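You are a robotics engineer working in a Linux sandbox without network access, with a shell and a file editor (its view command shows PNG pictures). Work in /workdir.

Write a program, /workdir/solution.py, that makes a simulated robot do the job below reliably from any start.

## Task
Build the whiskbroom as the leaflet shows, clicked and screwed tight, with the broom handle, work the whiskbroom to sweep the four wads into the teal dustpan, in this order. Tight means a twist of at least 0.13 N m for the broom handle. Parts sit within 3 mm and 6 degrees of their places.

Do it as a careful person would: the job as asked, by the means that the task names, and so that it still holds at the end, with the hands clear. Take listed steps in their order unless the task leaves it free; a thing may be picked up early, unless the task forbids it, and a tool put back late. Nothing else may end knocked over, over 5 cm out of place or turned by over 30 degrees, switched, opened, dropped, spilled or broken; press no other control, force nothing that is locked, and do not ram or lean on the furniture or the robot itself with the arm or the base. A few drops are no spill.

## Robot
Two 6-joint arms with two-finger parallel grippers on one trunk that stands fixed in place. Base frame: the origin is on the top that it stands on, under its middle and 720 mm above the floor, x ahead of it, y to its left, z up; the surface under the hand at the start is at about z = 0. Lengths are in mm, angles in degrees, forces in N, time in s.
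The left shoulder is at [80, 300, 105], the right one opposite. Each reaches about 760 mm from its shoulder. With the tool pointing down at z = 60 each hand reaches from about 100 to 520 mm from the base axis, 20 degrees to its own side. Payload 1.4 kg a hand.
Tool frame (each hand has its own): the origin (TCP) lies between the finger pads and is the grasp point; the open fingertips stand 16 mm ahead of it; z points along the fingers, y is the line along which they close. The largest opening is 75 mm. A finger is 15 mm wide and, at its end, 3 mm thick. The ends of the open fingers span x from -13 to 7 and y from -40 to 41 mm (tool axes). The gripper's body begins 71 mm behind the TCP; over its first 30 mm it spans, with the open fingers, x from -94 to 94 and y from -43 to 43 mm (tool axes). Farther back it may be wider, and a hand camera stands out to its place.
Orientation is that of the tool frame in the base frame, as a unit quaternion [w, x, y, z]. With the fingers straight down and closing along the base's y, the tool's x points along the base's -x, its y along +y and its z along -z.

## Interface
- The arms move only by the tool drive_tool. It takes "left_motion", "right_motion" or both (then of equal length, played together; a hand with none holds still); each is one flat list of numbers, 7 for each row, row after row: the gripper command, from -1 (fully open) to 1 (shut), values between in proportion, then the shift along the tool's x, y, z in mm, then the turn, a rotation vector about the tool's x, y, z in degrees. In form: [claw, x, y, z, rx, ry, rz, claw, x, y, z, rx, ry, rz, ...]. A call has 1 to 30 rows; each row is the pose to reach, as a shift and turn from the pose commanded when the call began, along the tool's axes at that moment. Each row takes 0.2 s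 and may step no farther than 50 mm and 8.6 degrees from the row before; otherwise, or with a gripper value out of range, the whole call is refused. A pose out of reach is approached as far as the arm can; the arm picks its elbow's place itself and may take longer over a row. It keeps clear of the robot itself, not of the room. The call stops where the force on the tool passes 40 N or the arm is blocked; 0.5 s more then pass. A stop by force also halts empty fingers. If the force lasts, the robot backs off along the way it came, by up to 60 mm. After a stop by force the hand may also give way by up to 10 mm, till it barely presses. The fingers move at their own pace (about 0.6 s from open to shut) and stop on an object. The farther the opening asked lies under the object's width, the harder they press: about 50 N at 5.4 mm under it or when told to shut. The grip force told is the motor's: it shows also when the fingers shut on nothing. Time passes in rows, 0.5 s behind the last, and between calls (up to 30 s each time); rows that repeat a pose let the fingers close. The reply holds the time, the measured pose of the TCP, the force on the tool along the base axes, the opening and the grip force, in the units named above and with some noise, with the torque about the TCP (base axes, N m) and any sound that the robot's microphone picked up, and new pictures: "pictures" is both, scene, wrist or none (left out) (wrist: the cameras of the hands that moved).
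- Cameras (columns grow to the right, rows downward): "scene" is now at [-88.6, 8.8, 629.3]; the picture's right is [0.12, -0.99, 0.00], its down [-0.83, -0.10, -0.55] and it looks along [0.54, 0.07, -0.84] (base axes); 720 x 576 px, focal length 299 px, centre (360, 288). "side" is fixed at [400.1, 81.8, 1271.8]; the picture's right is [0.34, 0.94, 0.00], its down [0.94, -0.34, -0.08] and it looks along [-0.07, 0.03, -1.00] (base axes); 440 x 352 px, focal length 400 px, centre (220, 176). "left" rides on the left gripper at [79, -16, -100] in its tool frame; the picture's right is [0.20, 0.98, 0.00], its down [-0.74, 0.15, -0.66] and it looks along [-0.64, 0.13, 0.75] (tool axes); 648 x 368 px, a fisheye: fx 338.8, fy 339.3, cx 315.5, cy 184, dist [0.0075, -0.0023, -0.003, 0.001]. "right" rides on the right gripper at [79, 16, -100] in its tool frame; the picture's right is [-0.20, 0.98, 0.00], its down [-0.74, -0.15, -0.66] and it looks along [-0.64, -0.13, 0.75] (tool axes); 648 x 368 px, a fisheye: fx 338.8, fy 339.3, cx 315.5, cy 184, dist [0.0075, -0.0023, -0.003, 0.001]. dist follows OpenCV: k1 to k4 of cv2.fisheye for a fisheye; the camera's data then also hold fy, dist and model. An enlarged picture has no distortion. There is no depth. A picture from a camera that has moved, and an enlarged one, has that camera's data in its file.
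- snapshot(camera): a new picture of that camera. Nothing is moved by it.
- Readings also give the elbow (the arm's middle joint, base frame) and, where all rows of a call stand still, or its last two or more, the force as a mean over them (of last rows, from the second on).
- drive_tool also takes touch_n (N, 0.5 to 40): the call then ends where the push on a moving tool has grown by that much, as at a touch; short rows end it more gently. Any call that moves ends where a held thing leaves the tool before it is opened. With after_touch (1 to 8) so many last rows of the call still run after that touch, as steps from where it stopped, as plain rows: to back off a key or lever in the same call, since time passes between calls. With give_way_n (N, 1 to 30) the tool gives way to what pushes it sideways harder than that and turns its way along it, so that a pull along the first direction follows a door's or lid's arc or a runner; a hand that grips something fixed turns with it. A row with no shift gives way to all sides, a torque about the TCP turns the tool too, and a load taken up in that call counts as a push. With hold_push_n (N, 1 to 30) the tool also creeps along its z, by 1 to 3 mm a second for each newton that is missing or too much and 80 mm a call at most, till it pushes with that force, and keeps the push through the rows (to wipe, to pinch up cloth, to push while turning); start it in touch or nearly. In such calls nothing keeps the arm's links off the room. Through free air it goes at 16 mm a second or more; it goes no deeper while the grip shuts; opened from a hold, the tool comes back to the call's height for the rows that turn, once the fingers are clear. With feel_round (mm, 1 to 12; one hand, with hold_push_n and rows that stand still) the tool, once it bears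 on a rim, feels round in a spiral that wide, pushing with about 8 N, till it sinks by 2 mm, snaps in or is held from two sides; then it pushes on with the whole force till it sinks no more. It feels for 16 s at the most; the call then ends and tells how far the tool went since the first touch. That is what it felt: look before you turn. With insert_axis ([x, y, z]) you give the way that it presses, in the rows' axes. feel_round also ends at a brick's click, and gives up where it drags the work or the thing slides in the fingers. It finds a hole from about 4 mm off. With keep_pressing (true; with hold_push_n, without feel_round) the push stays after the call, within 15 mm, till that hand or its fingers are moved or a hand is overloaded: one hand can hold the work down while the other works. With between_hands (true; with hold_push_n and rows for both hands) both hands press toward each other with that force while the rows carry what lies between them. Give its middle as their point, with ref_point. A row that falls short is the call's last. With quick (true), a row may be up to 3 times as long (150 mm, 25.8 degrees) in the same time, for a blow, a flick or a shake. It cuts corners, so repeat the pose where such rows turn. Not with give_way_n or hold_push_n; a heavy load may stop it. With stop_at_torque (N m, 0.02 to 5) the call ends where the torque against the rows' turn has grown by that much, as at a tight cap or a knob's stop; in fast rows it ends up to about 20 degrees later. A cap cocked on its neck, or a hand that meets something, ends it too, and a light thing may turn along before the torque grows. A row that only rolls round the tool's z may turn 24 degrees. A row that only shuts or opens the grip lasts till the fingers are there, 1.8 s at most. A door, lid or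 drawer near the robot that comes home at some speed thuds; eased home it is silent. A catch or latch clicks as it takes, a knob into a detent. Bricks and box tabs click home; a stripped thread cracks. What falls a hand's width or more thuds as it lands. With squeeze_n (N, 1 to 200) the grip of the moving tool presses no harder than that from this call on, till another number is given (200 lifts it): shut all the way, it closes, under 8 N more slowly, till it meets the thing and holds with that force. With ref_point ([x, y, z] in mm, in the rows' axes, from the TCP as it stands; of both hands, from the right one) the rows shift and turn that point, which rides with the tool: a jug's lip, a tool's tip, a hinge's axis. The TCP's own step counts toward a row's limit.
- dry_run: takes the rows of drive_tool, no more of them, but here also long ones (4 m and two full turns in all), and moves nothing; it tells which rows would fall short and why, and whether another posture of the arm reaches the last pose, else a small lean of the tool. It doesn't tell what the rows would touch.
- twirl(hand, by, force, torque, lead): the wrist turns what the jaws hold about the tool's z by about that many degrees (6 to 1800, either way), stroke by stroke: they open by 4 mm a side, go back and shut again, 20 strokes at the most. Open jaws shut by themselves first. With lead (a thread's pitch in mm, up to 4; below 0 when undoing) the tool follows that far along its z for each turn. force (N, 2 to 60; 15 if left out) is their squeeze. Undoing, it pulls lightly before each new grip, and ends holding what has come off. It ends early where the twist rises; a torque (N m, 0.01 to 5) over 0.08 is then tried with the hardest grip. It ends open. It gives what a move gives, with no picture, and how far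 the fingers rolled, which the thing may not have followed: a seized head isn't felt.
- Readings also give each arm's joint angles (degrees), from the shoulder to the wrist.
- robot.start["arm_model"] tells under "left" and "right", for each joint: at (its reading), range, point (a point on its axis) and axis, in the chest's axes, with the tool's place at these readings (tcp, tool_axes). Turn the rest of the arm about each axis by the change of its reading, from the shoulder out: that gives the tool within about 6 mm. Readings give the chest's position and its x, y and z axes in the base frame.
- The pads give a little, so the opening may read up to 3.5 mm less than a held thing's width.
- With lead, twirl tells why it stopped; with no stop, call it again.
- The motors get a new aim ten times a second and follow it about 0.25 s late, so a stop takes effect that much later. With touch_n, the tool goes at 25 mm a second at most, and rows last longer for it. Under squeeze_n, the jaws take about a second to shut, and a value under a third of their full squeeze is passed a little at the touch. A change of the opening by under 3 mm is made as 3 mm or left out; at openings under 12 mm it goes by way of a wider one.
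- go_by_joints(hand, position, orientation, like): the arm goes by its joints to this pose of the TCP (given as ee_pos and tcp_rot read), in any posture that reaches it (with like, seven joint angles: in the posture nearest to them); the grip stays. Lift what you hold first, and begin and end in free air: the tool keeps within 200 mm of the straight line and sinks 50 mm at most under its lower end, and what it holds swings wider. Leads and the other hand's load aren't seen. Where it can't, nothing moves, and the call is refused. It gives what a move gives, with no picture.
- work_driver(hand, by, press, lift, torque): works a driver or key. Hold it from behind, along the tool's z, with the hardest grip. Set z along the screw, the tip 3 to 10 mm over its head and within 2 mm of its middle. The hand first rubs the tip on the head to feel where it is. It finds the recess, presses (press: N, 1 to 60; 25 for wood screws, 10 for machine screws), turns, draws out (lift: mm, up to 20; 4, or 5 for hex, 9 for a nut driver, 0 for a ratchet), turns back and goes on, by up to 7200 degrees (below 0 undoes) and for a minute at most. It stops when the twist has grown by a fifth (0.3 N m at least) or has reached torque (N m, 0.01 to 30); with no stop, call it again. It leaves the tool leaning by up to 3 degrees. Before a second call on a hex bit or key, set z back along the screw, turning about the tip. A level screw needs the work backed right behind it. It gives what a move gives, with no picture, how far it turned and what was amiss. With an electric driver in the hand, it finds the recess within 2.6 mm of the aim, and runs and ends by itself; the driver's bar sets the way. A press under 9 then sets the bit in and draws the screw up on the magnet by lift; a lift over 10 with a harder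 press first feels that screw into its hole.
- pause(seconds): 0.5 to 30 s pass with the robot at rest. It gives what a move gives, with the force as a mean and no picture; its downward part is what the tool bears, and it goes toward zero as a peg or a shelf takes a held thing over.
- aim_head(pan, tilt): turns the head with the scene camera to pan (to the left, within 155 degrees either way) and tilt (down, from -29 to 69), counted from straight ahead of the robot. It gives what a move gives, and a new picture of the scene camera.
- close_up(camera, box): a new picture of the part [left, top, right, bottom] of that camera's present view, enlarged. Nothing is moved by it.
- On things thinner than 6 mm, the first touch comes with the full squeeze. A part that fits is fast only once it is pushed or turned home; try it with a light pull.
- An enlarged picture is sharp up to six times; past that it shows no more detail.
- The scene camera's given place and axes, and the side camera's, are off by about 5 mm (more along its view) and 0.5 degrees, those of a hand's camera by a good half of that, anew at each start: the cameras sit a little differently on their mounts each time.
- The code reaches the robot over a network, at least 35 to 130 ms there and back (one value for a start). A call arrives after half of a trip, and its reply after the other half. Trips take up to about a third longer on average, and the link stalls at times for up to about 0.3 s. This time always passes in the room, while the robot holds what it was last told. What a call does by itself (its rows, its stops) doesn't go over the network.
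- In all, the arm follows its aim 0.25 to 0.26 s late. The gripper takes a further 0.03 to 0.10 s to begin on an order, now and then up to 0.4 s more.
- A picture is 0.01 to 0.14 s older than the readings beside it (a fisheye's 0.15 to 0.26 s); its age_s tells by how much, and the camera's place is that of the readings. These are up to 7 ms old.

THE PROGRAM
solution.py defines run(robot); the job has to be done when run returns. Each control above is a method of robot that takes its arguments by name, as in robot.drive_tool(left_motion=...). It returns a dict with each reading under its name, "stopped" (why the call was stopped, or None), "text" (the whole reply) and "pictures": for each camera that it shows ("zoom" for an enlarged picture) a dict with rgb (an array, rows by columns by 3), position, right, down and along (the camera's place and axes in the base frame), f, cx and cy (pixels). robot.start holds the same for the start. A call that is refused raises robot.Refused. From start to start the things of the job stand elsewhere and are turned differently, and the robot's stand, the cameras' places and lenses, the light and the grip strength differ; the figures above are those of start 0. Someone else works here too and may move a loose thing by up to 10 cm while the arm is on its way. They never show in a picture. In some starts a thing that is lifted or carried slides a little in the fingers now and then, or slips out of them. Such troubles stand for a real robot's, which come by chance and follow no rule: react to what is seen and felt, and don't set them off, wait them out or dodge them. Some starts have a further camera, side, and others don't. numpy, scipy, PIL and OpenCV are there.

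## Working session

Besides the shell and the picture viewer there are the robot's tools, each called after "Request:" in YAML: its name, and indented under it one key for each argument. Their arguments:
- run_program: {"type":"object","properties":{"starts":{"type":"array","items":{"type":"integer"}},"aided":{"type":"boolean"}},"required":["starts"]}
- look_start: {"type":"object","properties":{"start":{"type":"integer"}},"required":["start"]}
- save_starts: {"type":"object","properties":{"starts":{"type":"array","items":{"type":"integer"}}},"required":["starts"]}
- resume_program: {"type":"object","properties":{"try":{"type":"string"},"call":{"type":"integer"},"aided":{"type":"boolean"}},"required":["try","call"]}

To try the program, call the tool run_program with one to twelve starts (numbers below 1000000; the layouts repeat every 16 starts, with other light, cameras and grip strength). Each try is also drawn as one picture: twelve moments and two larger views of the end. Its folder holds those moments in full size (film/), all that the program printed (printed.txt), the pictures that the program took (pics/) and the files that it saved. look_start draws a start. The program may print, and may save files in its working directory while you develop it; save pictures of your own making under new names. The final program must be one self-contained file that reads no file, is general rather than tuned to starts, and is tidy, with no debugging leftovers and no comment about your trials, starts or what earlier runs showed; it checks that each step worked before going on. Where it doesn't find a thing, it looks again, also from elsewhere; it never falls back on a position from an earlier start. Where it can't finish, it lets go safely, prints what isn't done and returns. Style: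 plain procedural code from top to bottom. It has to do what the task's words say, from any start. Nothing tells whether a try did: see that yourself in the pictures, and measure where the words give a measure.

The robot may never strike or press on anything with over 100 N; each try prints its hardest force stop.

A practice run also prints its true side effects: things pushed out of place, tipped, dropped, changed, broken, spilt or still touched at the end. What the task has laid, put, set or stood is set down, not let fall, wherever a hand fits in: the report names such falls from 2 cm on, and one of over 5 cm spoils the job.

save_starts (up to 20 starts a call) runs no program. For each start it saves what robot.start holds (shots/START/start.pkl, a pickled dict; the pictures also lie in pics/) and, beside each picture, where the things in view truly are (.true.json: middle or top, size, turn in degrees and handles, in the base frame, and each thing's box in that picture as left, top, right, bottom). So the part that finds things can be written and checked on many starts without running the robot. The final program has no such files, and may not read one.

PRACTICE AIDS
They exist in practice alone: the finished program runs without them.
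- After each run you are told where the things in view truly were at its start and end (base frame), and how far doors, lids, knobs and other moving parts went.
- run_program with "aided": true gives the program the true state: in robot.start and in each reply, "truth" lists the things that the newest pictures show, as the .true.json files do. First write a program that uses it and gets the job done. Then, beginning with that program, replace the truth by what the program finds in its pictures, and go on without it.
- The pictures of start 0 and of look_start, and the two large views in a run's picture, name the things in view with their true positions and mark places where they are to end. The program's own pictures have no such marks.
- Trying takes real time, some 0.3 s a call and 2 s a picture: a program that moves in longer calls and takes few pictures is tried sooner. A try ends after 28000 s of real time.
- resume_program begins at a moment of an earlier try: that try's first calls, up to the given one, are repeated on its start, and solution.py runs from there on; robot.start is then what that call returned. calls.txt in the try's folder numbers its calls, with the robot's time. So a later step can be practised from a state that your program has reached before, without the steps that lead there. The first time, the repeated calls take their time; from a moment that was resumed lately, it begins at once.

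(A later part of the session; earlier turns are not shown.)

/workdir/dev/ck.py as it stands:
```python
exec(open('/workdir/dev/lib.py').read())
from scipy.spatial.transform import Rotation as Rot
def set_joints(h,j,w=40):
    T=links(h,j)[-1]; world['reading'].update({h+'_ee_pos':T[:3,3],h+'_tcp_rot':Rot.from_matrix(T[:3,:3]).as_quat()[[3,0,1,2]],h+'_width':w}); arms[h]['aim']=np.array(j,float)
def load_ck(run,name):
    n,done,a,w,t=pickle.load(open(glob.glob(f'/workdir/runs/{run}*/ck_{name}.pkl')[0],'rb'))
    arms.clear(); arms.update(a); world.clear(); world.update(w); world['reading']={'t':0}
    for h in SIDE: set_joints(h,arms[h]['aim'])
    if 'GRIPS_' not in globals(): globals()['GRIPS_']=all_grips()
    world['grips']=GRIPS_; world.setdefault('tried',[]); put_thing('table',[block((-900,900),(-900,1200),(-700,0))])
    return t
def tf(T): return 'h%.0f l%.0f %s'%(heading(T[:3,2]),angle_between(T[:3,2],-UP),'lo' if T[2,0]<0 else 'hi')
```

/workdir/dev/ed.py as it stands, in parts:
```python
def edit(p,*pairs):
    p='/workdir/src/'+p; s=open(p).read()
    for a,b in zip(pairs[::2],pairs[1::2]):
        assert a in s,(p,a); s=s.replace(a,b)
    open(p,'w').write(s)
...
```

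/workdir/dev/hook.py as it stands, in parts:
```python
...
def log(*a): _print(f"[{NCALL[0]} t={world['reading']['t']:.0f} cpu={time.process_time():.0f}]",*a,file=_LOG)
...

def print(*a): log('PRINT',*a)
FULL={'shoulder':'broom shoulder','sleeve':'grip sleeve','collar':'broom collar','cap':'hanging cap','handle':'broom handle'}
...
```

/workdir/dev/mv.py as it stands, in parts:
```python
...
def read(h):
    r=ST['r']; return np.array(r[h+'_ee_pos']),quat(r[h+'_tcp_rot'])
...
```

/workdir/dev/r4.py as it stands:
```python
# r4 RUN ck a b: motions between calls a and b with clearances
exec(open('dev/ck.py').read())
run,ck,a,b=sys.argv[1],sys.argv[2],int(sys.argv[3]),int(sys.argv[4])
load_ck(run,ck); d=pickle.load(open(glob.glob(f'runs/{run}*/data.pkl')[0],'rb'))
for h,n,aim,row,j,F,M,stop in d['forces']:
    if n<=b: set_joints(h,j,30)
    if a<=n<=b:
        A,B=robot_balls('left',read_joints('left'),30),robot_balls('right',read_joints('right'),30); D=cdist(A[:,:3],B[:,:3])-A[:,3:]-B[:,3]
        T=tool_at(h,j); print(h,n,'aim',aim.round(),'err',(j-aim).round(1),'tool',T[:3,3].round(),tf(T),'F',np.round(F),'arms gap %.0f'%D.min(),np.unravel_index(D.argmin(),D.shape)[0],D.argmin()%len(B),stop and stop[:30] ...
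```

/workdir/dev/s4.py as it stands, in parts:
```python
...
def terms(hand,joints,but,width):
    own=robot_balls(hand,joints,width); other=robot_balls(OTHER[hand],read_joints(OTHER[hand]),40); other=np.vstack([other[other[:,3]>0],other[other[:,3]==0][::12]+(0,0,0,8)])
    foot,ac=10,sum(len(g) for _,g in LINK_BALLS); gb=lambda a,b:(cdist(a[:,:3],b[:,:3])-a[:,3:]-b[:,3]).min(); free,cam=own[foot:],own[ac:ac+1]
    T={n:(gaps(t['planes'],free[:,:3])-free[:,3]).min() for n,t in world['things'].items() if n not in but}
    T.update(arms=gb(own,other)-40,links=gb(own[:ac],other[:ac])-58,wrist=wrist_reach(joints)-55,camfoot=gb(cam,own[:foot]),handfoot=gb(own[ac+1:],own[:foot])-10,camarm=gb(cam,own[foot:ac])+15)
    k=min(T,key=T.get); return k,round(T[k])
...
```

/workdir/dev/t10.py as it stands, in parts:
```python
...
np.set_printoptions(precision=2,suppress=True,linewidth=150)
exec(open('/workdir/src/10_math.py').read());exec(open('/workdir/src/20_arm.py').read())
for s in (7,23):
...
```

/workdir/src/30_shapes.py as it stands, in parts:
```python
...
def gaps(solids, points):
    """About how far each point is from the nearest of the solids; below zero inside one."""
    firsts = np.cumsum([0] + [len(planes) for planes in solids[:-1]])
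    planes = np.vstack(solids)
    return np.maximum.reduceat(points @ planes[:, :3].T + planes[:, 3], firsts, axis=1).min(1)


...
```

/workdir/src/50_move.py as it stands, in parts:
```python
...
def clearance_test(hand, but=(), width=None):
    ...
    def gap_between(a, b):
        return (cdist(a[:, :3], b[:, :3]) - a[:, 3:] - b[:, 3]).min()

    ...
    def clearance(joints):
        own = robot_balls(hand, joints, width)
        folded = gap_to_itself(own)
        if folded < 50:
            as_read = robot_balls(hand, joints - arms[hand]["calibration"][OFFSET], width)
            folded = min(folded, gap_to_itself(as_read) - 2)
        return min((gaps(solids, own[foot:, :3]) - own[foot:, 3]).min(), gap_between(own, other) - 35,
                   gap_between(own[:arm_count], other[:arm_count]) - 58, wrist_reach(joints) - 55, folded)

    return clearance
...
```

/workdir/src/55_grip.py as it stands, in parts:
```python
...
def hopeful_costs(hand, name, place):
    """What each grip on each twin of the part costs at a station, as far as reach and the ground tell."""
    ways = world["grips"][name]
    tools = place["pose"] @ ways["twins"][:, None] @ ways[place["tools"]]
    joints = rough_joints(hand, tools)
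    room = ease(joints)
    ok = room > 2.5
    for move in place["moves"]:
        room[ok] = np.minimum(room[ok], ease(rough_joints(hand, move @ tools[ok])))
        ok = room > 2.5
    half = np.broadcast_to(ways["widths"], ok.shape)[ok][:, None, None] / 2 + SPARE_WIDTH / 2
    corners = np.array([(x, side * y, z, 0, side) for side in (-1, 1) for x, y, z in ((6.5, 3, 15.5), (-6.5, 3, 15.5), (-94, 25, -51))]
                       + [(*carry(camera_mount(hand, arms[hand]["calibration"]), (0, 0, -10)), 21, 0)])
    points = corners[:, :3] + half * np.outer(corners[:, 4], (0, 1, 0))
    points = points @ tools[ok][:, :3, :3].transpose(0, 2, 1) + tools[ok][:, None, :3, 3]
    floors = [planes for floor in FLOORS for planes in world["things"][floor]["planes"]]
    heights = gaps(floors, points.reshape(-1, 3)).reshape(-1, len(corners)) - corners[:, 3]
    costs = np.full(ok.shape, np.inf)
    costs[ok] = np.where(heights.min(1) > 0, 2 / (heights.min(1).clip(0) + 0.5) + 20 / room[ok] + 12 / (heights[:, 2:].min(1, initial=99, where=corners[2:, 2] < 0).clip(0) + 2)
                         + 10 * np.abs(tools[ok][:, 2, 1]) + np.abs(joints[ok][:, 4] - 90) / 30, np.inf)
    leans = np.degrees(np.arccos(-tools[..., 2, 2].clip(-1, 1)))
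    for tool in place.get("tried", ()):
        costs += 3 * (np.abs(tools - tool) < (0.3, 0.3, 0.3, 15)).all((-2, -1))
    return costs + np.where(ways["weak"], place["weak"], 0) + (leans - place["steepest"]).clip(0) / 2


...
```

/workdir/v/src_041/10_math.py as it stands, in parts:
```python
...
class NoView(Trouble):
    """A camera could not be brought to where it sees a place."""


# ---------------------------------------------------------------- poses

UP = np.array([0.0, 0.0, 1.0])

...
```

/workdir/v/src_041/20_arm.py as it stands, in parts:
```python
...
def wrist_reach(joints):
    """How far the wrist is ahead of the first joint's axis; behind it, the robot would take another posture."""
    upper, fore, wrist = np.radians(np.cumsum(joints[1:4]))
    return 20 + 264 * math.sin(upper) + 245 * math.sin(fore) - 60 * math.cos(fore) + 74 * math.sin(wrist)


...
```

```bash
cd /workdir && grep "out of reach" runs/0[234]*/log.txt | grep KEY | cut -c1-330; cat dev/q3.py | head -30
```

```text
runs/027_start105/log.txt:[281 t=445 cpu=45] KEY left hand out of reach, approached as far as the arm can row 18 (row 18: the arm would meet the other arm; short by 17.0 mm and 2.0 degrees)
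runs/027_start105/log.txt:[290 t=454 cpu=113] KEY right hand out of reach, approached as far as the arm can row 2 (row 2: the arm would meet the other arm; short by 16.0 mm and 3.0 degrees)
runs/036_start128/log.txt:[172 t=314 cpu=36] KEY right hand out of reach, approached as far as the arm can row 25 (row 25: the arm would meet the other arm; short by 3.0 mm and 3.0 degrees)
runs/036_start128/log.txt:[199 t=349 cpu=38] KEY left hand out of reach, approached as far as the arm can row 3 (row 3: the arm can't take that pose from this posture; short by 14.0 mm and 2.0 degrees)
runs/038_start180/log.txt:[130 t=252 cpu=43] KEY left hand out of reach, approached as far as the arm can row 10 (row 10: the arm would meet the robot's body; short by 9.0 mm and 1.0 degrees)
exec(open('dev/q2.py').read().split("if __name__")[0])
spare_stations=lambda name:[station(shift(0,0,900))]
SLOT_OF = dict(zip(TUFTS, (2,1,0,3,4,5))); ORDER=TUFTS
for s in eval(sys.argv[1]):
  for seed in (1,2):
    tuft_layout(s,seed+10*s*(seed>0)); out=[]
    for name in ORDER[:6]:
        for hand in ('left','right') if name in TUFTS[:3] else ('left',):
            try:
                tool,w,pose,at,c=plan_move(hand,name,station(pose_of(name),shift(0,0,45)),seat_station(name)); out.append(f"{name[-1]}{hand[0]} {tf(tool)} {c:.0f}")
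            except Trouble as e: out.append(f'{name[-1]}{hand[0]} ---')
        put_part(name,shift(0,SLOTS[SLOT_OF[name]],16.7))
    print(s,seed,'|'.join(out),flush=True)
```

```bash
cd /workdir && python dev/r4.py 036_start128 ready 168 173 | cut -c1-170; python dev/r4.py 027_start105 ready 279 290 | cut -c1-170
```

```text
right 168 aim [ 26.   9. 105.  25.  41. -45.] err [ 0.   0.1 -0.4  1.1  0.5 -0.1] tool [ -1. -69. 134.] h89 l57 lo F [-1. -0.  2.] arms gap 27 50 178 None
right 169 aim [ 26.   9. 105.  25.  41. -45.] err [ 0.1 -0.  -0.2  0.7  0.7  0.1] tool [ -1. -69. 134.] h89 l57 lo F [-1. -1. -0.] arms gap 26 50 178 None
right 170 aim [ 26.   8. 102.  30.  42. -45.] err [ 0.1  0.2 -0.  -0.8 -0.1  0.1] tool [ -0. -66. 153.] h89 l58 lo F [-1.  0. -2.] arms gap 30 50 190 None
right 171 aim [ 26.   8. 102.  30.  42. -45.] err [ 0.1  0.2 -0.1 -0.  -0.2  0. ] tool [ -2. -68. 152.] h89 l57 lo F [2. 1. 0.] arms gap 28 50 190 None
right 172 aim [ 40.  32.  55.  78.  76. -48.] err [-1.5 -3.3  6.  -6.2 -4.4  0.7] tool [  1. -59. 152.] h90 l23 lo F [-5. -3. -2.] arms gap -3 20 8 None
right 279 aim [ 10.  15.  97.  61.  51. -85.] err [-0.1  0.3  0.4 -0.8 -0.1 -0.2] tool [ -14. -217.   93.] h90 l39 lo F [ 1.  0. -3.] arms gap 462 17 17 None
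right 280 aim [ 37.  36.  53.  66.  59. -53.] err [ 0.1 -0.2  0.3 -0.6 -0.1  0.7] tool [ -1.  -2. 163.] h90 l39 lo F [-6. -5. -5.] arms gap 333 21 60 None
left 281 aim [ 68.  17.  86.  50. 145.  13.] err [  9.  -10.9  -0.2   5.4   4.    1.4] tool [-150.  -55.  252.] h-5 l65 lo F [-3.  0.  1.] arms gap 26 20 17 None
right 289 aim [ 37.  35.  54.  65.  60. -53.] err [-0.1  0.7 -1.4  1.1 -1.1  0.6] tool [  0.  -3. 163.] h90 l39 lo F [-6. -3. -5.] arms gap 26 20 17 None
right 290 aim [ 37.  34.  56.  63.  60. -52.] err [-0.   1.2 -3.6  2.8 -0.5 -0. ] tool [ -1.  -2. 163.] h90 l39 lo F [-6. -4. -4.] arms gap 26 20 17 None
```

```bash
cd /workdir && cat > /tmp/e.py <<'EOF'
exec(open('dev/ed.py').read())
edit('50_move.py','''        return min((gaps(solids, own[foot:, :3]) - own[foot:, 3]).min(), gap_between(own, other) - 35,
                   gap_between(own[:arm_count], other[:arm_count]) - 58, wrist_reach(joints) - 55, folded)
''','''        return min((gaps(solids, own[foot:, :3]) - own[foot:, 3]).min(), gap_between(own, other) - 36,
                   wrist_reach(joints) - 55, folded)
''')
EOF
python /tmp/e.py; sed -i 's/arms=gb(own,other)-40,links=gb(own\[:ac\],other\[:ac\])-58,/arms=gb(own,other)-36,/' dev/s4.py; python dev/sv.py 041_start211 577 620 .42 4
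```

```text
13
```

View /workdir/v/a.png

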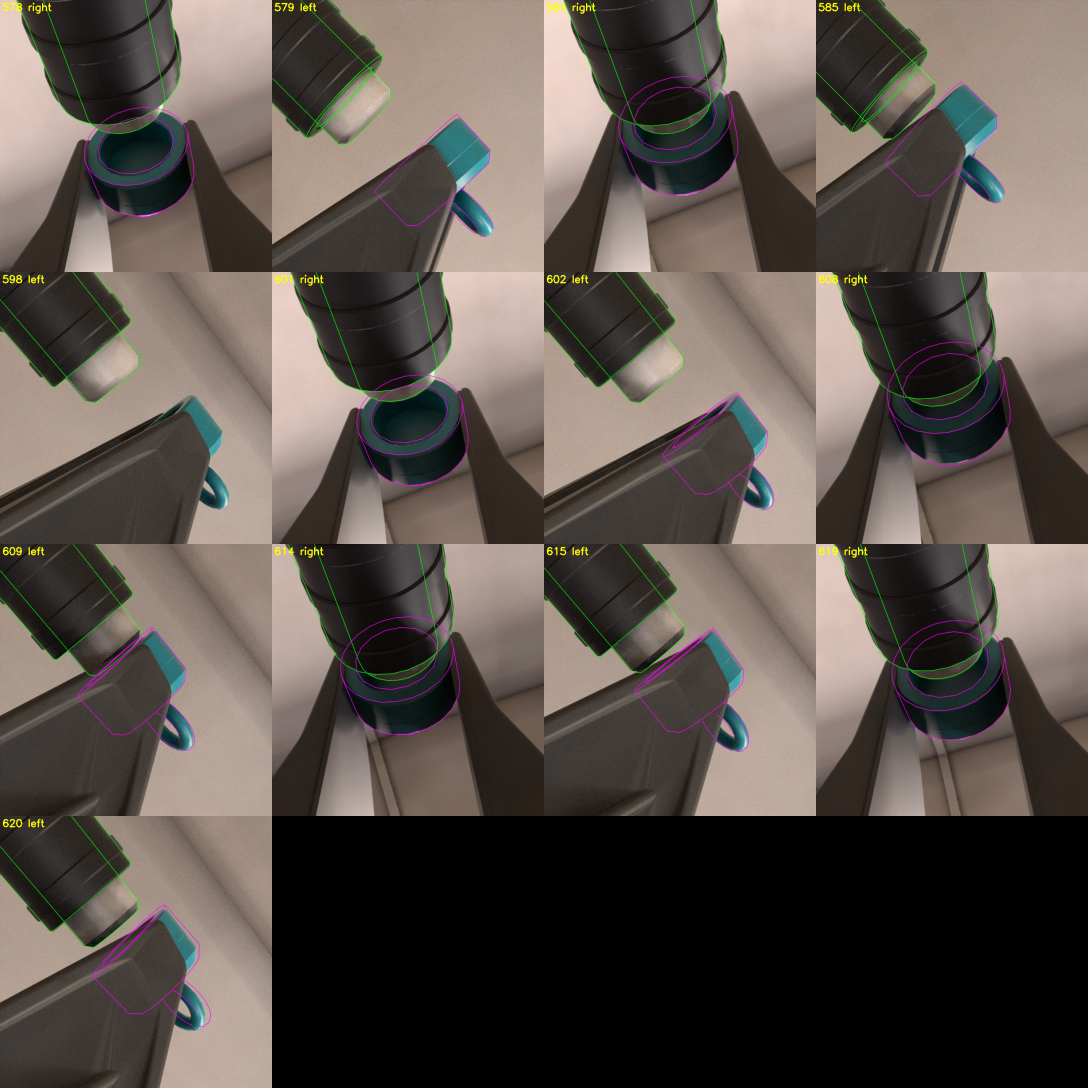

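```bash
cd /workdir && cat > /tmp/e.py <<'EOF'
exec(open('dev/ed.py').read())
edit('55_grip.py','.clip(0) / 2\n','.clip(0) / 1.5\n')
EOF
python /tmp/e.py; (timeout 560 python dev/q3.py "range(16)" > /tmp/q3.txt 2>&1 & timeout 560 python dev/s6.py 0 40 still > /tmp/s6.txt 2>&1; wait); grep -c . /tmp/q3.txt; grep -- "---" /tmp/q3.txt | cut -c1-220 | head; awk '{print $NF}' /tmp/q3.txt | sort -n | tail -3; sed 's/\[[^]]*\]//' /tmp/s6.txt | awk '{printf "%s %s %s c%s; ", substr($2,10),$3,$(NF-6),$(NF-4)} END{print ""}'; tail -1 /tmp/s6.txt
```

```text
32
0 1 1l h0 l42 lo 5|1r h90 l51 lo 5|2l h0 l33 lo 14|2r h90 l57 lo 5|3l ---|3r h90 l63 lo 7|4l h0 l39 lo 5|5l h0 l39 lo 5|6l h0 l36 lo 5
0 2 1l h0 l42 lo 5|1r h90 l51 lo 5|2l ---|2r h90 l57 lo 5|3l ---|3r h90 l63 lo 7|4l h0 l42 lo 6|5l h0 l39 lo 5|6l h0 l39 lo 5
1 1 1l h0 l42 lo 5|1r h90 l51 lo 5|2l h0 l36 lo 8|2r h90 l57 lo 6|3l ---|3r h90 l60 lo 7|4l h0 l39 lo 6|5l h0 l36 lo 5|6l h0 l36 lo 5
1 2 1l h0 l39 lo 5|1r h90 l51 lo 5|2l h0 l36 lo 7|2r h90 l54 lo 5|3l ---|3r h90 l60 lo 6|4l h0 l36 lo 5|5l h0 l36 lo 5|6l h0 l33 lo 5
2 1 1l h0 l36 lo 5|1r h90 l48 lo 4|2l h0 l30 lo 8|2r h90 l54 lo 5|3l ---|3r h90 l60 lo 6|4l h0 l33 lo 5|5l h0 l30 lo 5|6l h0 l30 lo 5
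2 2 1l h0 l39 lo 5|1r h90 l48 lo 5|2l h0 l33 lo 10|2r h90 l54 lo 5|3l ---|3r h90 l60 lo 6|4l h0 l36 lo 6|5l h0 l36 lo 5|6l h0 l36 lo 5
3 1 1l h0 l42 lo 4|1r h90 l57 lo 6|2l h0 l42 lo 6|2r h90 l60 lo 6|3l ---|3r h90 l63 lo 8|4l h0 l42 lo 5|5l h0 l39 lo 5|6l h0 l39 lo 5
3 2 1l h0 l42 lo 5|1r h90 l57 lo 5|2l h0 l45 lo 6|2r h90 l60 lo 6|3l ---|3r h90 l63 lo 7|4l h0 l39 lo 6|5l h0 l36 lo 5|6l h0 l36 lo 5
4 1 1l h0 l48 lo 6|1r h0 l54 lo 6|2l h0 l54 lo 8|2r h90 l66 lo 7|3l ---|3r h90 l66 lo 9|4l h0 l45 lo 7|5l h0 l39 lo 6|6l h0 l39 lo 5
4 2 1l h0 l48 lo 6|1r h0 l57 lo 6|2l h0 l54 lo 8|2r h90 l66 lo 7|3l ---|3r h90 l63 lo 8|4l h0 l45 lo 7|5l h0 l42 lo 6|6l h0 l36 lo 5
5
5
5
131 shoulder 93 c14; 139 shoulder 95 c28; 160 shoulder 0 c5; 161 shoulder 0 c5; 162 shoulder 0 c5; 165 shoulder 93 c19; 166 shoulder 92 c17; 167 shoulder 0 c6; 169 shoulder 0 c6; 173 shoulder 94 c22; 131 collar 0 c5; 139 collar 0 c5; 160 collar 0 c4; 161 collar 0 c5; 162 collar 0 c4; 165 collar 0 c6; 166 collar 0 c5; 167 collar 0 c5; 169 collar 0 c5; 173 collar 0 c5; 131 sleeve 0 c7; 139 sleeve 0 c6; 160 sleeve 0 c7; 161 sleeve 0 c6; 162 sleeve 0 c7; 165 sleeve 0 c7; 166 sleeve 0 c7; 167 sleeve 0 c7; 169 sleeve 180 c7; 173 sleeve 0 c7; 131 cap 126 c29; 139 cap 132 c25; 160 cap 0 c19; 161 cap 0 c18; 162 cap 0 c19; 165 cap 0 c31; 166 cap 0 c20; 167 cap 6 c12; 169 cap 81 c22; 173 cap 0 c19; 0 of 40awk: cmd. line:1: (FILENAME=- FNR=41) fatal: attempt to access field -3
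```

```bash
cd /workdir && cat src/80_sweep.py; head -5 dev/o2.py dev/o3.py dev/o5.py | cut -c1-200
```

```text
# ---------------------------------------------------------------- sweeping
# Strokes are planned from above in the dustpan's frame, with places as complex numbers.

SWEEPING_PLACE = np.array([10, 480, 12.0])
SWEEPING_SIGHTS = {"left": ((0.35, 0, -1), (0.7, -0.5, -1), (0.5, 0.6, -1), (0.1, -0.3, -1), (0, 0.4, -1), (0.9, 0, -1)),
                   "right": ((0.2, 0.8, -1), (0.7, 0.9, -1), (-0.2, 0.8, -1), (0.3, 0.5, -1))}
WAD_RADIUS = 16
TOUCHING = 6 + WAD_RADIUS
DEEPEST = 56
TIP_HEIGHT = 4


def find_wad(name, views):
    """Note where the pictures show a wad; tells whether they do."""
    colour = PARTS[name]["colours"][0]
    world["things"].pop(name, None)
    grid = np.moveaxis(np.mgrid[-340:340:4, -260:320:4], 0, -1) + SWEEPING_PLACE[:2]
    points = np.c_[grid.reshape(-1, 2), ground_level(grid).ravel() + 15]
    some = np.flatnonzero(sum(likeness(view, colour, points) > 0 for view in views))
    votes = np.zeros(len(points))
    votes[some] = sum(evidence(view, name, colour, points[some]) for view in views) if len(some) else 0
    votes = cv2.GaussianBlur(votes.clip(0).reshape(grid.shape[:2]), (0, 0), 2).ravel()
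    if votes.max() < 0.4:
        return False
    near = (np.linalg.norm(points - points[votes.argmax()], axis=1) < 20) & (votes > 0.7 * votes.max())
    put_part(name, shift(np.average(points[near], axis=0, weights=votes[near]) - (0, 0, 15)))
    return True


def find_dustpan(views):
    if "dustpan" in world["things"]:
        pose = world["things"].pop("dustpan")["pose"]
        pose, share = refit("dustpan", views, pose)
        if share > 0.3 and colour_match("dustpan", views, pose) > 0.7:
            put_part("dustpan", pose)
            return True
    find_parts(["dustpan"], views, SWEEPING_PLACE + (60, 0, 0), 280)
    return "dustpan" in world["things"]


def survey_wads(hand):
    """Look at the sweeping place from one side after another; tells whether the dustpan and all wads were found."""
    sights = [pose_of(name)[:3, 3] + 15 * UP for name in WADS if name in world["things"]]
    if "dustpan" in world["things"]:
        sights += list(carry(pose_of("dustpan"), [(x, y, 15) for x in (20, 70, LIP) for y in (-70, 0, 70)]))
    middle = np.mean(sights + [SWEEPING_PLACE] * 5, 0)
    put_thing("dustpan's space", [block((-220, 330), (320, 720), (0, 80))])
    views, found = [], False
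    for toward in SWEEPING_SIGHTS[hand]:
        try:
            if views or not arms[hand]["watching"]:
                go_to_look(hand, middle, 260, 350, toward, slack=15, but=["dustpan", *WADS], sights=sights)
        except NoView:
            continue
        views.append(study_from_here(hand, middle, 260))
        found = (hand == "right" or len(views) > 1) and all([find_dustpan(views)] + [find_wad(name, views) for name in WADS])
        if found:
            break
    del world["things"]["dustpan's space"]
    arms[hand]["watching"] = found and hand == "right"
    return found


def flat(points):
    return points[..., 0] + 1j * points[..., 1]


def wad_places():
    return flat(carry(inverse(pose_of("dustpan")), [pose_of(name)[:3, 3] for name in WADS]))


def on_dustpan(places):
    return (places.real > 0) & (places.real < LIP + 8) & (np.abs(places.imag) < PAN_INSIDE + 5)


def work_left(places):
    """For each wad 0 if it is in the dustpan, else 1 and more the farther it is from the way in."""
    x, y = places.real, np.abs(places.imag)
    outside = (y > PAN_INSIDE - 15) & (x > CREST) | (y > PAN_INSIDE) | (x < 0)
    way = 1 + (y - 35).clip(0) / 80 + (x - 250).clip(0) / 200 + outside * (LIP + 45 - x).clip(0) / 50
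    return np.where(~outside & (x < CREST - 12), 0, way)


def random_strokes(places, count, chance):
    """Strokes that begin behind a wad; many end in the dustpan. Gives the bristles' middles and headings."""
    wad = chance.choice(places[work_left(places) > 0], count)
    home = chance.random(count) < 0.5
    gate = np.minimum(wad.real + 20, LIP + chance.uniform(5, 90, count)) + 1j * chance.normal(0, 14, count)
    inward = np.angle(wad - gate + 40) * chance.uniform(0, 1.3, count).clip(0, 1) + np.pi + chance.normal(0, 0.3, count)
    first = np.where(home, inward, chance.uniform(0, 2 * np.pi, count))
    start = wad - np.exp(1j * first) * (chance.uniform(36, 60, count) + 1j * chance.uniform(-66, 66, count))
    way = np.exp(chance.uniform(3.8, 5.3, count) + 1j * (first + chance.normal(0, 0.25, count)))
    middle = np.where(home, gate, start + way / 2)
    end = np.where(home, DEEPEST + 6 + 1j * gate.imag.clip(-5, 5), start + way)
    last = np.where(home, np.pi, first + chance.normal(0, 0.3, count))
    share = np.where(home, chance.uniform(0.5, 1, count), 0.5)
    spread = np.array([np.interp(np.linspace(0, 2, 33), (0, 1, 2), row) for row in np.eye(3)])
    return np.c_[start, middle, end] @ spread, np.c_[first, first + share * (last - first), last] @ spread


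def hits_wall(middles, headings):
    """Which strokes take the bristles across a side wall of the dustpan anywhere but at its low end."""
    along = (np.array([-1, 1])[:, None, None] * (PAN_INSIDE + 1) - middles.imag) / (np.cos(headings) + 1e-9)
    x = middles.real - along * np.sin(headings)
    return ((np.abs(along) < BRISTLE_REACH + 5) & (x > -10) & (x < LIP - 12)).any((0, 2))


def push_wads(middles, headings, places):
    """The work that is likely to be left after each stroke; it is infinite if a wad would be landed on or jammed."""
    wads = np.tile(places, (len(middles), 1))
    doubt, lost = np.full(wads.shape, 5.0), np.zeros(wads.shape, bool)
    turns = np.exp(1j * headings)[..., None]
    was = (wads - middles[:, :1]) / turns[:, 0]
    bad = (np.abs(was.real) < TOUCHING + 10) & (np.abs(was.imag) < BRISTLE_REACH + WAD_RADIUS + 8)
    for i in range(1, middles.shape[1]):
        now = (wads - middles[:, i, None]) / turns[:, i]
        touched = (now.real < TOUCHING) & (was.real > 0) & (np.abs(now.imag) < BRISTLE_REACH + WAD_RADIUS) & ~lost
        doubt += touched * (0.4 * np.abs(now.imag - was.imag) + 0.05 * (TOUCHING - now.real))
        lost |= touched & (np.abs(now.imag) + doubt > BRISTLE_REACH) & (work_left(wads) > 0)
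        was = np.where(touched & ~lost, TOUCHING + 0.5j * (now.imag + was.imag), now)
        apart = was[..., None] - was[:, None]
        overlap = (2 * WAD_RADIUS - np.abs(apart)).clip(0) * (apart != 0) * (touched[..., None] | touched[:, None])
        shove = (overlap * apart / (np.abs(apart) + 1e-9)).sum(2) * (wads.real > CREST)
        was = was + shove.real.clip(0) + 0.5j * shove.imag
        doubt += 0.25 * np.abs(shove)
        wads = middles[:, i, None] + was * turns[:, i]
        x, y = wads.real, np.abs(wads.imag)
        past_tip = np.minimum(np.abs(places.imag) + 2, np.interp(x, (LIP - 22, LIP), (81, 96))) * on_dustpan(places)
        within = (x > 0) & (y < np.maximum(past_tip, PAN_INSIDE - (WAD_RADIUS + doubt / 2) * (x > CREST)))
        bad |= touched & ~within & (np.abs(x - LIP / 2 + 10) < LIP / 2 + 15) & (y < PAN_INSIDE + WAD_RADIUS + doubt / 2)
    left = (work_left(wads) + 0.3 * lost + 0.004 * doubt).sum(1)
    return np.where(bad.any(1) | hits_wall(middles, headings), np.inf, left), wads


def broom_poses(middles, headings):
    """The poses of the broom along strokes: upright, with its tips just over the table, the mat or the ramp."""
    pan = pose_of("dustpan")
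    places = middles[..., None] + np.exp(1j * headings)[..., None] * (8 + 1j * np.linspace(-1, 1, 5) * (BRISTLE_REACH + 6))
    ramp = np.interp(places.real, (CREST, LIP, LIP + 25), (9.6, 2.5, 0)) * (np.abs(places.imag) < 100) * (places.real > 0)
    ground = ground_level(carry(pan, np.stack([places.real, places.imag, 0 * ramp], -1)))
    poses = np.tile(np.eye(4), middles.shape + (1, 1))
    poses[..., :3, 3] = np.stack([middles.real, middles.imag, np.maximum(ramp, ground).max(-1) + TIP_HEIGHT], -1)
    poses[..., :2, :2] = np.stack([np.stack([np.cos(headings), -np.sin(headings)], -1),
                                   np.stack([np.sin(headings), np.cos(headings)], -1)], -2)
    return pan @ poses


def plan_stroke(grip, batch=0):
    """The broom's poses along the best of a batch of strokes, for the tool at grip on the broom; None if none helps."""
    places = wad_places()
    chance = np.random.default_rng([len(world["tried"]), batch])
    middles, headings = random_strokes(places, 12000, chance)
    left, ends = push_wads(middles, headings, places)
    hopeful = np.flatnonzero(left < work_left(places).sum())
    poses = broom_poses(middles[hopeful], headings[hopeful])
    ends = carry(pose_of("dustpan"), np.stack([ends.real, ends.imag, 0 * ends.real + 6], -1))[hopeful]
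    room = gaps(all_solids(WADS + ["table", "dustpan"]), ends.reshape(-1, 3)).reshape(-1, len(WADS))
    crowded = ((room < WAD_RADIUS + 5) & (np.abs(flat(ends) - flat(np.array([pose_of(name)[:3, 3] for name in WADS]))) > 1)).any(1)
    reach = np.array([joint_room(rough_joints("left", poses @ twin @ grip)).min(1) for twin in world["grips"]["broom"]["twins"]])
    costs = left[hopeful] + 0.4 / reach.max(0).clip(0.1, 15) + poses[..., 2, 3].mean(1) / 30
    costs[crowded | (reach.max(0) < 3) | (poses[..., 2, 3].max(1) > 15)] = np.inf
    clearance = clearance_test("left", WADS + ["table", "mat"])
    for i in np.argsort(costs)[:150]:
        stroke = poses[i] @ world["grips"]["broom"]["twins"][reach[:, i].argmax()]
        tried = [stroke[-1], *stroke[::2], shift(0, 0, 45) @ stroke[0], shift(0, 0, 45) @ stroke[-1]]
        joints = (joints_for("left", pose @ grip) for pose in tried)
        if costs[i] < np.inf and all(step is not None and clearance(step) > 4.5 for step in joints):
            return stroke
    return None


def sweep_once(stroke):
    """Come down behind the wads, push them along a stroke and lift the broom off them."""
    travel("left", joints_along("left", [tool_for("left", shift(0, 0, 45) @ stroke[0])])[0])
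    rest("left")
    check_hold("left", [take_picture("left", carry(held_pose("left"), (0, 0, 120)), 110)])
    glide("left", tool_for("left", stroke[0]), 7)
    tools = [tool_for("left", pose) for pose in stroke]
    follow("left", [pose for a, b in zip(tools, tools[1:]) for pose in poses_between(a, b, 9)] + tools[-1:] * 2)
    back = 8 * unit(stroke[-4][:3, 3] - stroke[-1][:3, 3]) * (1, 1, 0)
    follow("left", poses_between(tools[-1], shift(back + 8 * UP) @ tools[-1], 6)
           + poses_between(shift(back + 8 * UP) @ tools[-1], shift(0, 0, 45) @ tools[-1], 10))


def stand_back():
    """Hold the broom beside the sweeping place, out of the right camera's sight."""
    clearance = clearance_test("left")
    for x, y in ((-170, 590), (-120, 640), (-60, 660)):
        for yaw in (50, 230, 25, 205, 75, 255):
            joints = joints_for("left", tool_for("left", shift(x, y, 70) @ turn_z(yaw)), 5)
            if joints is not None and clearance(joints) > world["margin"]:
                return travel("left", joints)
    raise Trouble("no place was found to hold the broom aside")


def move_dustpan():
    """Set the dustpan down beyond the wads that lie on the table, with its mouth toward them."""
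    for name, riding in zip(WADS, on_dustpan(wad_places())):
        if riding:
            del world["things"][name]
    wads = np.array([pose_of(name)[:3, 3] for name in WADS if name in world["things"]] or [SWEEPING_PLACE - (110, 0, 0)])
    others = all_solids(["dustpan", "table"])
    points = skin(PAN, 15)
    for toward in (0, 15, -15, 30, -30, 45, 60):
        along = carry(turn_z(-toward), wads)
        for gap, aside in ((55, 0), (55, 30), (55, -30), (55, 60), (90, 0), (90, 50), (90, 100)):
            pose = turn_z(toward) @ shift(along[:, 0].max() + gap + LIP, along[:, 1].mean() + aside, 0) @ turn_z(180)
            if gaps(others, carry(pose, points)).min() > 10 and effort("left", "dustpan", station(pose)) < np.inf:
                fetch("left", "dustpan", station(pose))
                return set_down("left", pose)
    raise Trouble("no place was found for the dustpan")


def take_broom():
    """Take the broom by its handle so that the hand can work it all over the sweeping place."""
    middle = shift(*SWEEPING_PLACE[:2], 70)
    ends = [middle @ shift(x, 0, 0) @ turn_z(yaw) @ inverse(middle) for x, yaw in ((-150, 15), (100, -15), (100, 40))]
    fetch("left", "broom", station(middle, *ends))


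def faces_wads():
    """Whether the wads on the table lie before the dustpan's mouth."""
    places = wad_places()
    return abs(np.angle((places[~on_dustpan(places)] - CREST).sum(), deg=True)) < 55


def sweep_with_broom():
    """Sweep stroke by stroke while the right camera watches, until no stroke is left that would help."""
    for _ in range(10):
        for batch in range(4):
            stroke = plan_stroke(inverse(arms["left"]["held"][1]), batch)
            if stroke is not None:
                break
            park("right")
        world["stuck"] = stroke is None
        if stroke is None:
            return
        sweep_once(stroke)
        stand_back()
        if not survey_wads("right") or not work_left(wad_places()).any():
            return


def sweep_wads():
    """Sweep until a look with the empty hand shows all wads in the dustpan."""
    for _ in range(6):
        park("right")
        if "held" in arms["left"]:
            put_aside("left")
        if "broom" not in world["things"]:
            search("broom")
            park("right")
        set_jaws("left", 75)
        if not survey_wads("left"):
            raise Trouble("the dustpan and the four wads were not all found")
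        if not work_left(wad_places()).any():
            return
        if world.pop("stuck", False) or not faces_wads():
            move_dustpan()
        else:
            take_broom()
            sweep_with_broom()
    raise Trouble("not all wads went into the dustpan")


==> dev/o2.py <==
exec(open('dev/p8.py').read().split("if __name__")[0])
for s in range(16):
    set_layout(s); put_part('broom',BROOM_IN_JIG); o=''
    def fetch(hand,name,goal):
        global G,o

==> dev/o3.py <==
exec(open('dev/p8.py').read().split("if __name__")[0])
rows=[]
for s in eval(sys.argv[1]):
  for side in (-1,1):
    print('layout',s,'side',side)

==> dev/o5.py <==
exec(open('dev/ck.py').read())
load_ck('039_start178','broom'); G=inverse(arms['left']['held'][1]); print(tf(G))
for w in eval(sys.argv[1]):
  put_part('green wad',pose_of('dustpan')@shift(*w,0)); o=''
  for seed in range(6):
```

```bash
cd /workdir && grep -c "[456]l ---\|1l ---|1r ---\|2l ---|2r ---\|3l ---|3r ---" /tmp/q3.txt; (timeout 560 python dev/o2.py > /tmp/o2.txt 2>&1 & timeout 560 python dev/s6.py 40 100 > /tmp/s6.txt 2>&1; wait); cut -c1-150 /tmp/o2.txt; cut -c1-150 /tmp/s6.txt; cat dev/e10.py
```

```text
0
0  dustpan h89 l48 lo True broom h10 l63 lo True [4 in, 1.0s] DONE lay [-54.  64.  24.] -120 h41 l29 hi broom h-61 l6 lo True
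1  broom h5 l63 lo True [3 in, 0.9s] [4 in, 1.3s] DONE lay [-221. -134.   24.] 60 h-130 l27 hi broom h-120 l27 hi True
2  broom h5 l63 lo True [3 in, 1.3s] [4 in, 1.6s] DONE lay [-221. -134.   24.] 60 h-130 l27 hi broom h-120 l27 hi True
3  dustpan h-31 l38 lo True broom h10 l66 lo True [4 in, 1.1s] DONE lay [-221. -134.   24.] 60 h-141 l26 hi broom h-120 l18 hi True
4  broom h-5 l63 lo True [3 in, 1.5s] [4 in, 1.3s] DONE lay [-221. -134.   24.] 60 h-110 l27 hi broom h-120 l27 hi True
5  broom h5 l63 lo True [3 in, 1.3s] [4 in, 1.2s] DONE lay [-221. -134.   24.] 60 h-130 l27 hi broom h-120 l21 hi True
6  broom h5 l63 lo True [3 in, 1.3s] [4 in, 1.6s] DONE lay [-221. -134.   24.] 60 h-130 l27 hi broom h-120 l27 hi True
7  broom h5 l63 lo True [3 in, 1.2s] [4 in, 1.1s] DONE lay [-221. -134.   24.] 60 h-130 l27 hi broom h-120 l21 hi True
8  broom h10 l69 lo True [3 in, 1.3s] [4 in, 1.1s] DONE lay [-221. -134.   24.] 60 h-144 l23 hi broom h-120 l15 hi True
9  broom h5 l63 lo True [3 in, 1.9s] [4 in, 1.6s] DONE lay [-221. -134.   24.] 60 h-130 l27 hi broom h-120 l21 hi True
10  broom h10 l63 lo True [3 in, 1.0s] [3 in, 1.5s] [4 in, 1.5s] DONE lay [-54.  64.  24.] -120 h41 l29 hi broom h-61 l6 lo True
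11  broom h5 l72 lo True [3 in, 1.0s] [4 in, 1.5s] DONE lay [-221. -134.   24.] 60 h-135 l19 hi broom h-120 l21 hi True
12  broom h5 l63 lo True [3 in, 1.5s] [4 in, 1.4s] DONE lay [-221. -134.   24.] 60 h-130 l27 hi broom h-120 l27 hi True
13  dustpan h95 l48 lo True broom h0 l72 lo True [3 in, 1.1s] [4 in, 1.2s] DONE lay [-221. -134.   24.] 60 h-120 l18 hi broom h-120 l24 hi True
14  broom h-5 l66 lo True [3 in, 1.3s] [4 in, 1.5s] DONE lay [-221. -134.   24.] 60 h-109 l24 hi broom h-120 l27 hi True
15  broom h5 l63 lo True [3 in, 1.0s] [4 in, 1.2s] DONE lay [-221. -134.   24.] 60 h-130 l27 hi broom h-120 l21 hi True
70 036_start131 cap [-159. -380.   13.] base [ 264. -337.] tilt 126 cost 33 nearest posts 94 7s
75 037_start165 cap [-158. -196.   16.] base [ 257. -155.] tilt 0 cost 31 nearest posts 50 3s
81 036_start139 shoulder [  13. -140.   25.] base [ 453. -149.] tilt 95 cost 32 nearest leaflet 7 4s
0 of 60
BAR0=[None]
def true_at(name):
    if BAR0[0] is None:
        b=TRUTH.setdefault('bar0',TRUTH['bristle bar']); BAR0[0]=shift(*b['centre'][:2],0)@turn_z(b['yaw']+90)
    return carry(inverse(BAR0[0]),TRUTH[name]['centre'])
def show_wads(r):
    out=[]
    for n in WADS+['dustpan']:
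        k='teal dustpan' if n=='dustpan' else n.replace('amber','orange').replace(' ',' tissue ')
        if k in TRUTH and n in world['things']: out.append((true_at(k)-pose_of(n)[:3,3])[:2].round())
    return r,out,(wad_places().round(),work_left(wad_places()),pose_of('dustpan')[:2,3].round(),round(heading(pose_of('dustpan')[:3,0]))) if r else ''
survey_wads=traced(survey_wads,show_wads)
plan_stroke=traced(plan_stroke,lambda S:S if S is None else [(p[:3,3].round(),round(heading(p[:3,0]))) for p in S[::16]])
move_dustpan=traced(move_dustpan); put_aside=traced(put_aside); get_clear=traced(get_clear); push=traced(push)
_tb=take_broom
def take_broom():
    _tb(); checkpoint('broom')
def experiment(robot):
    try:
        if todo('ready'):
            begin(robot); get_ready(); checkpoint('ready')
        if 'bristle bar' in TRUTH: true_at('bristle bar')
        for name in ORDER:
            if todo(name):
                persist(add_part,name)
                if name in FULL and FULL[name] in TRUTH: log('TRUTH',name,tr(FULL[name]))
                checkpoint(name)
        if world['built']: finish_broom()
        persist(sweep_wads); log('ALL DONE')
    except Trouble as trouble:
        log('GAVE UP',trouble)
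    withdraw()
```

```bash
cd /workdir && cat > /tmp/e.py <<'EOF'
exec(open('dev/ed.py').read())
edit('10_math.py','''    """A camera could not be brought to where it sees a place."""
''','''    """A camera could not be brought to where it sees a place."""


# What ends an attempt at a step: a trouble, or a calculation that breaks down on odd data.
SETBACKS = (Trouble, ArithmeticError, LookupError, ValueError)
''')
edit('90_run.py','except Trouble as trouble:','except SETBACKS as trouble:')
s=open('dev/hook.py').read()
s=s.replace("def print(*a): log('PRINT',*a)","def print(*a): log('PRINT',*a,'' if isinstance(a[0],(Trouble,str)) else traceback.format_exc())")
open('dev/hook.py','w').write(s)
EOF
python /tmp/e.py; ./mk e10 && python dev/names.py; rm -rf v/src_044; cp -r src v/src_044
```

```text
(no output)
```

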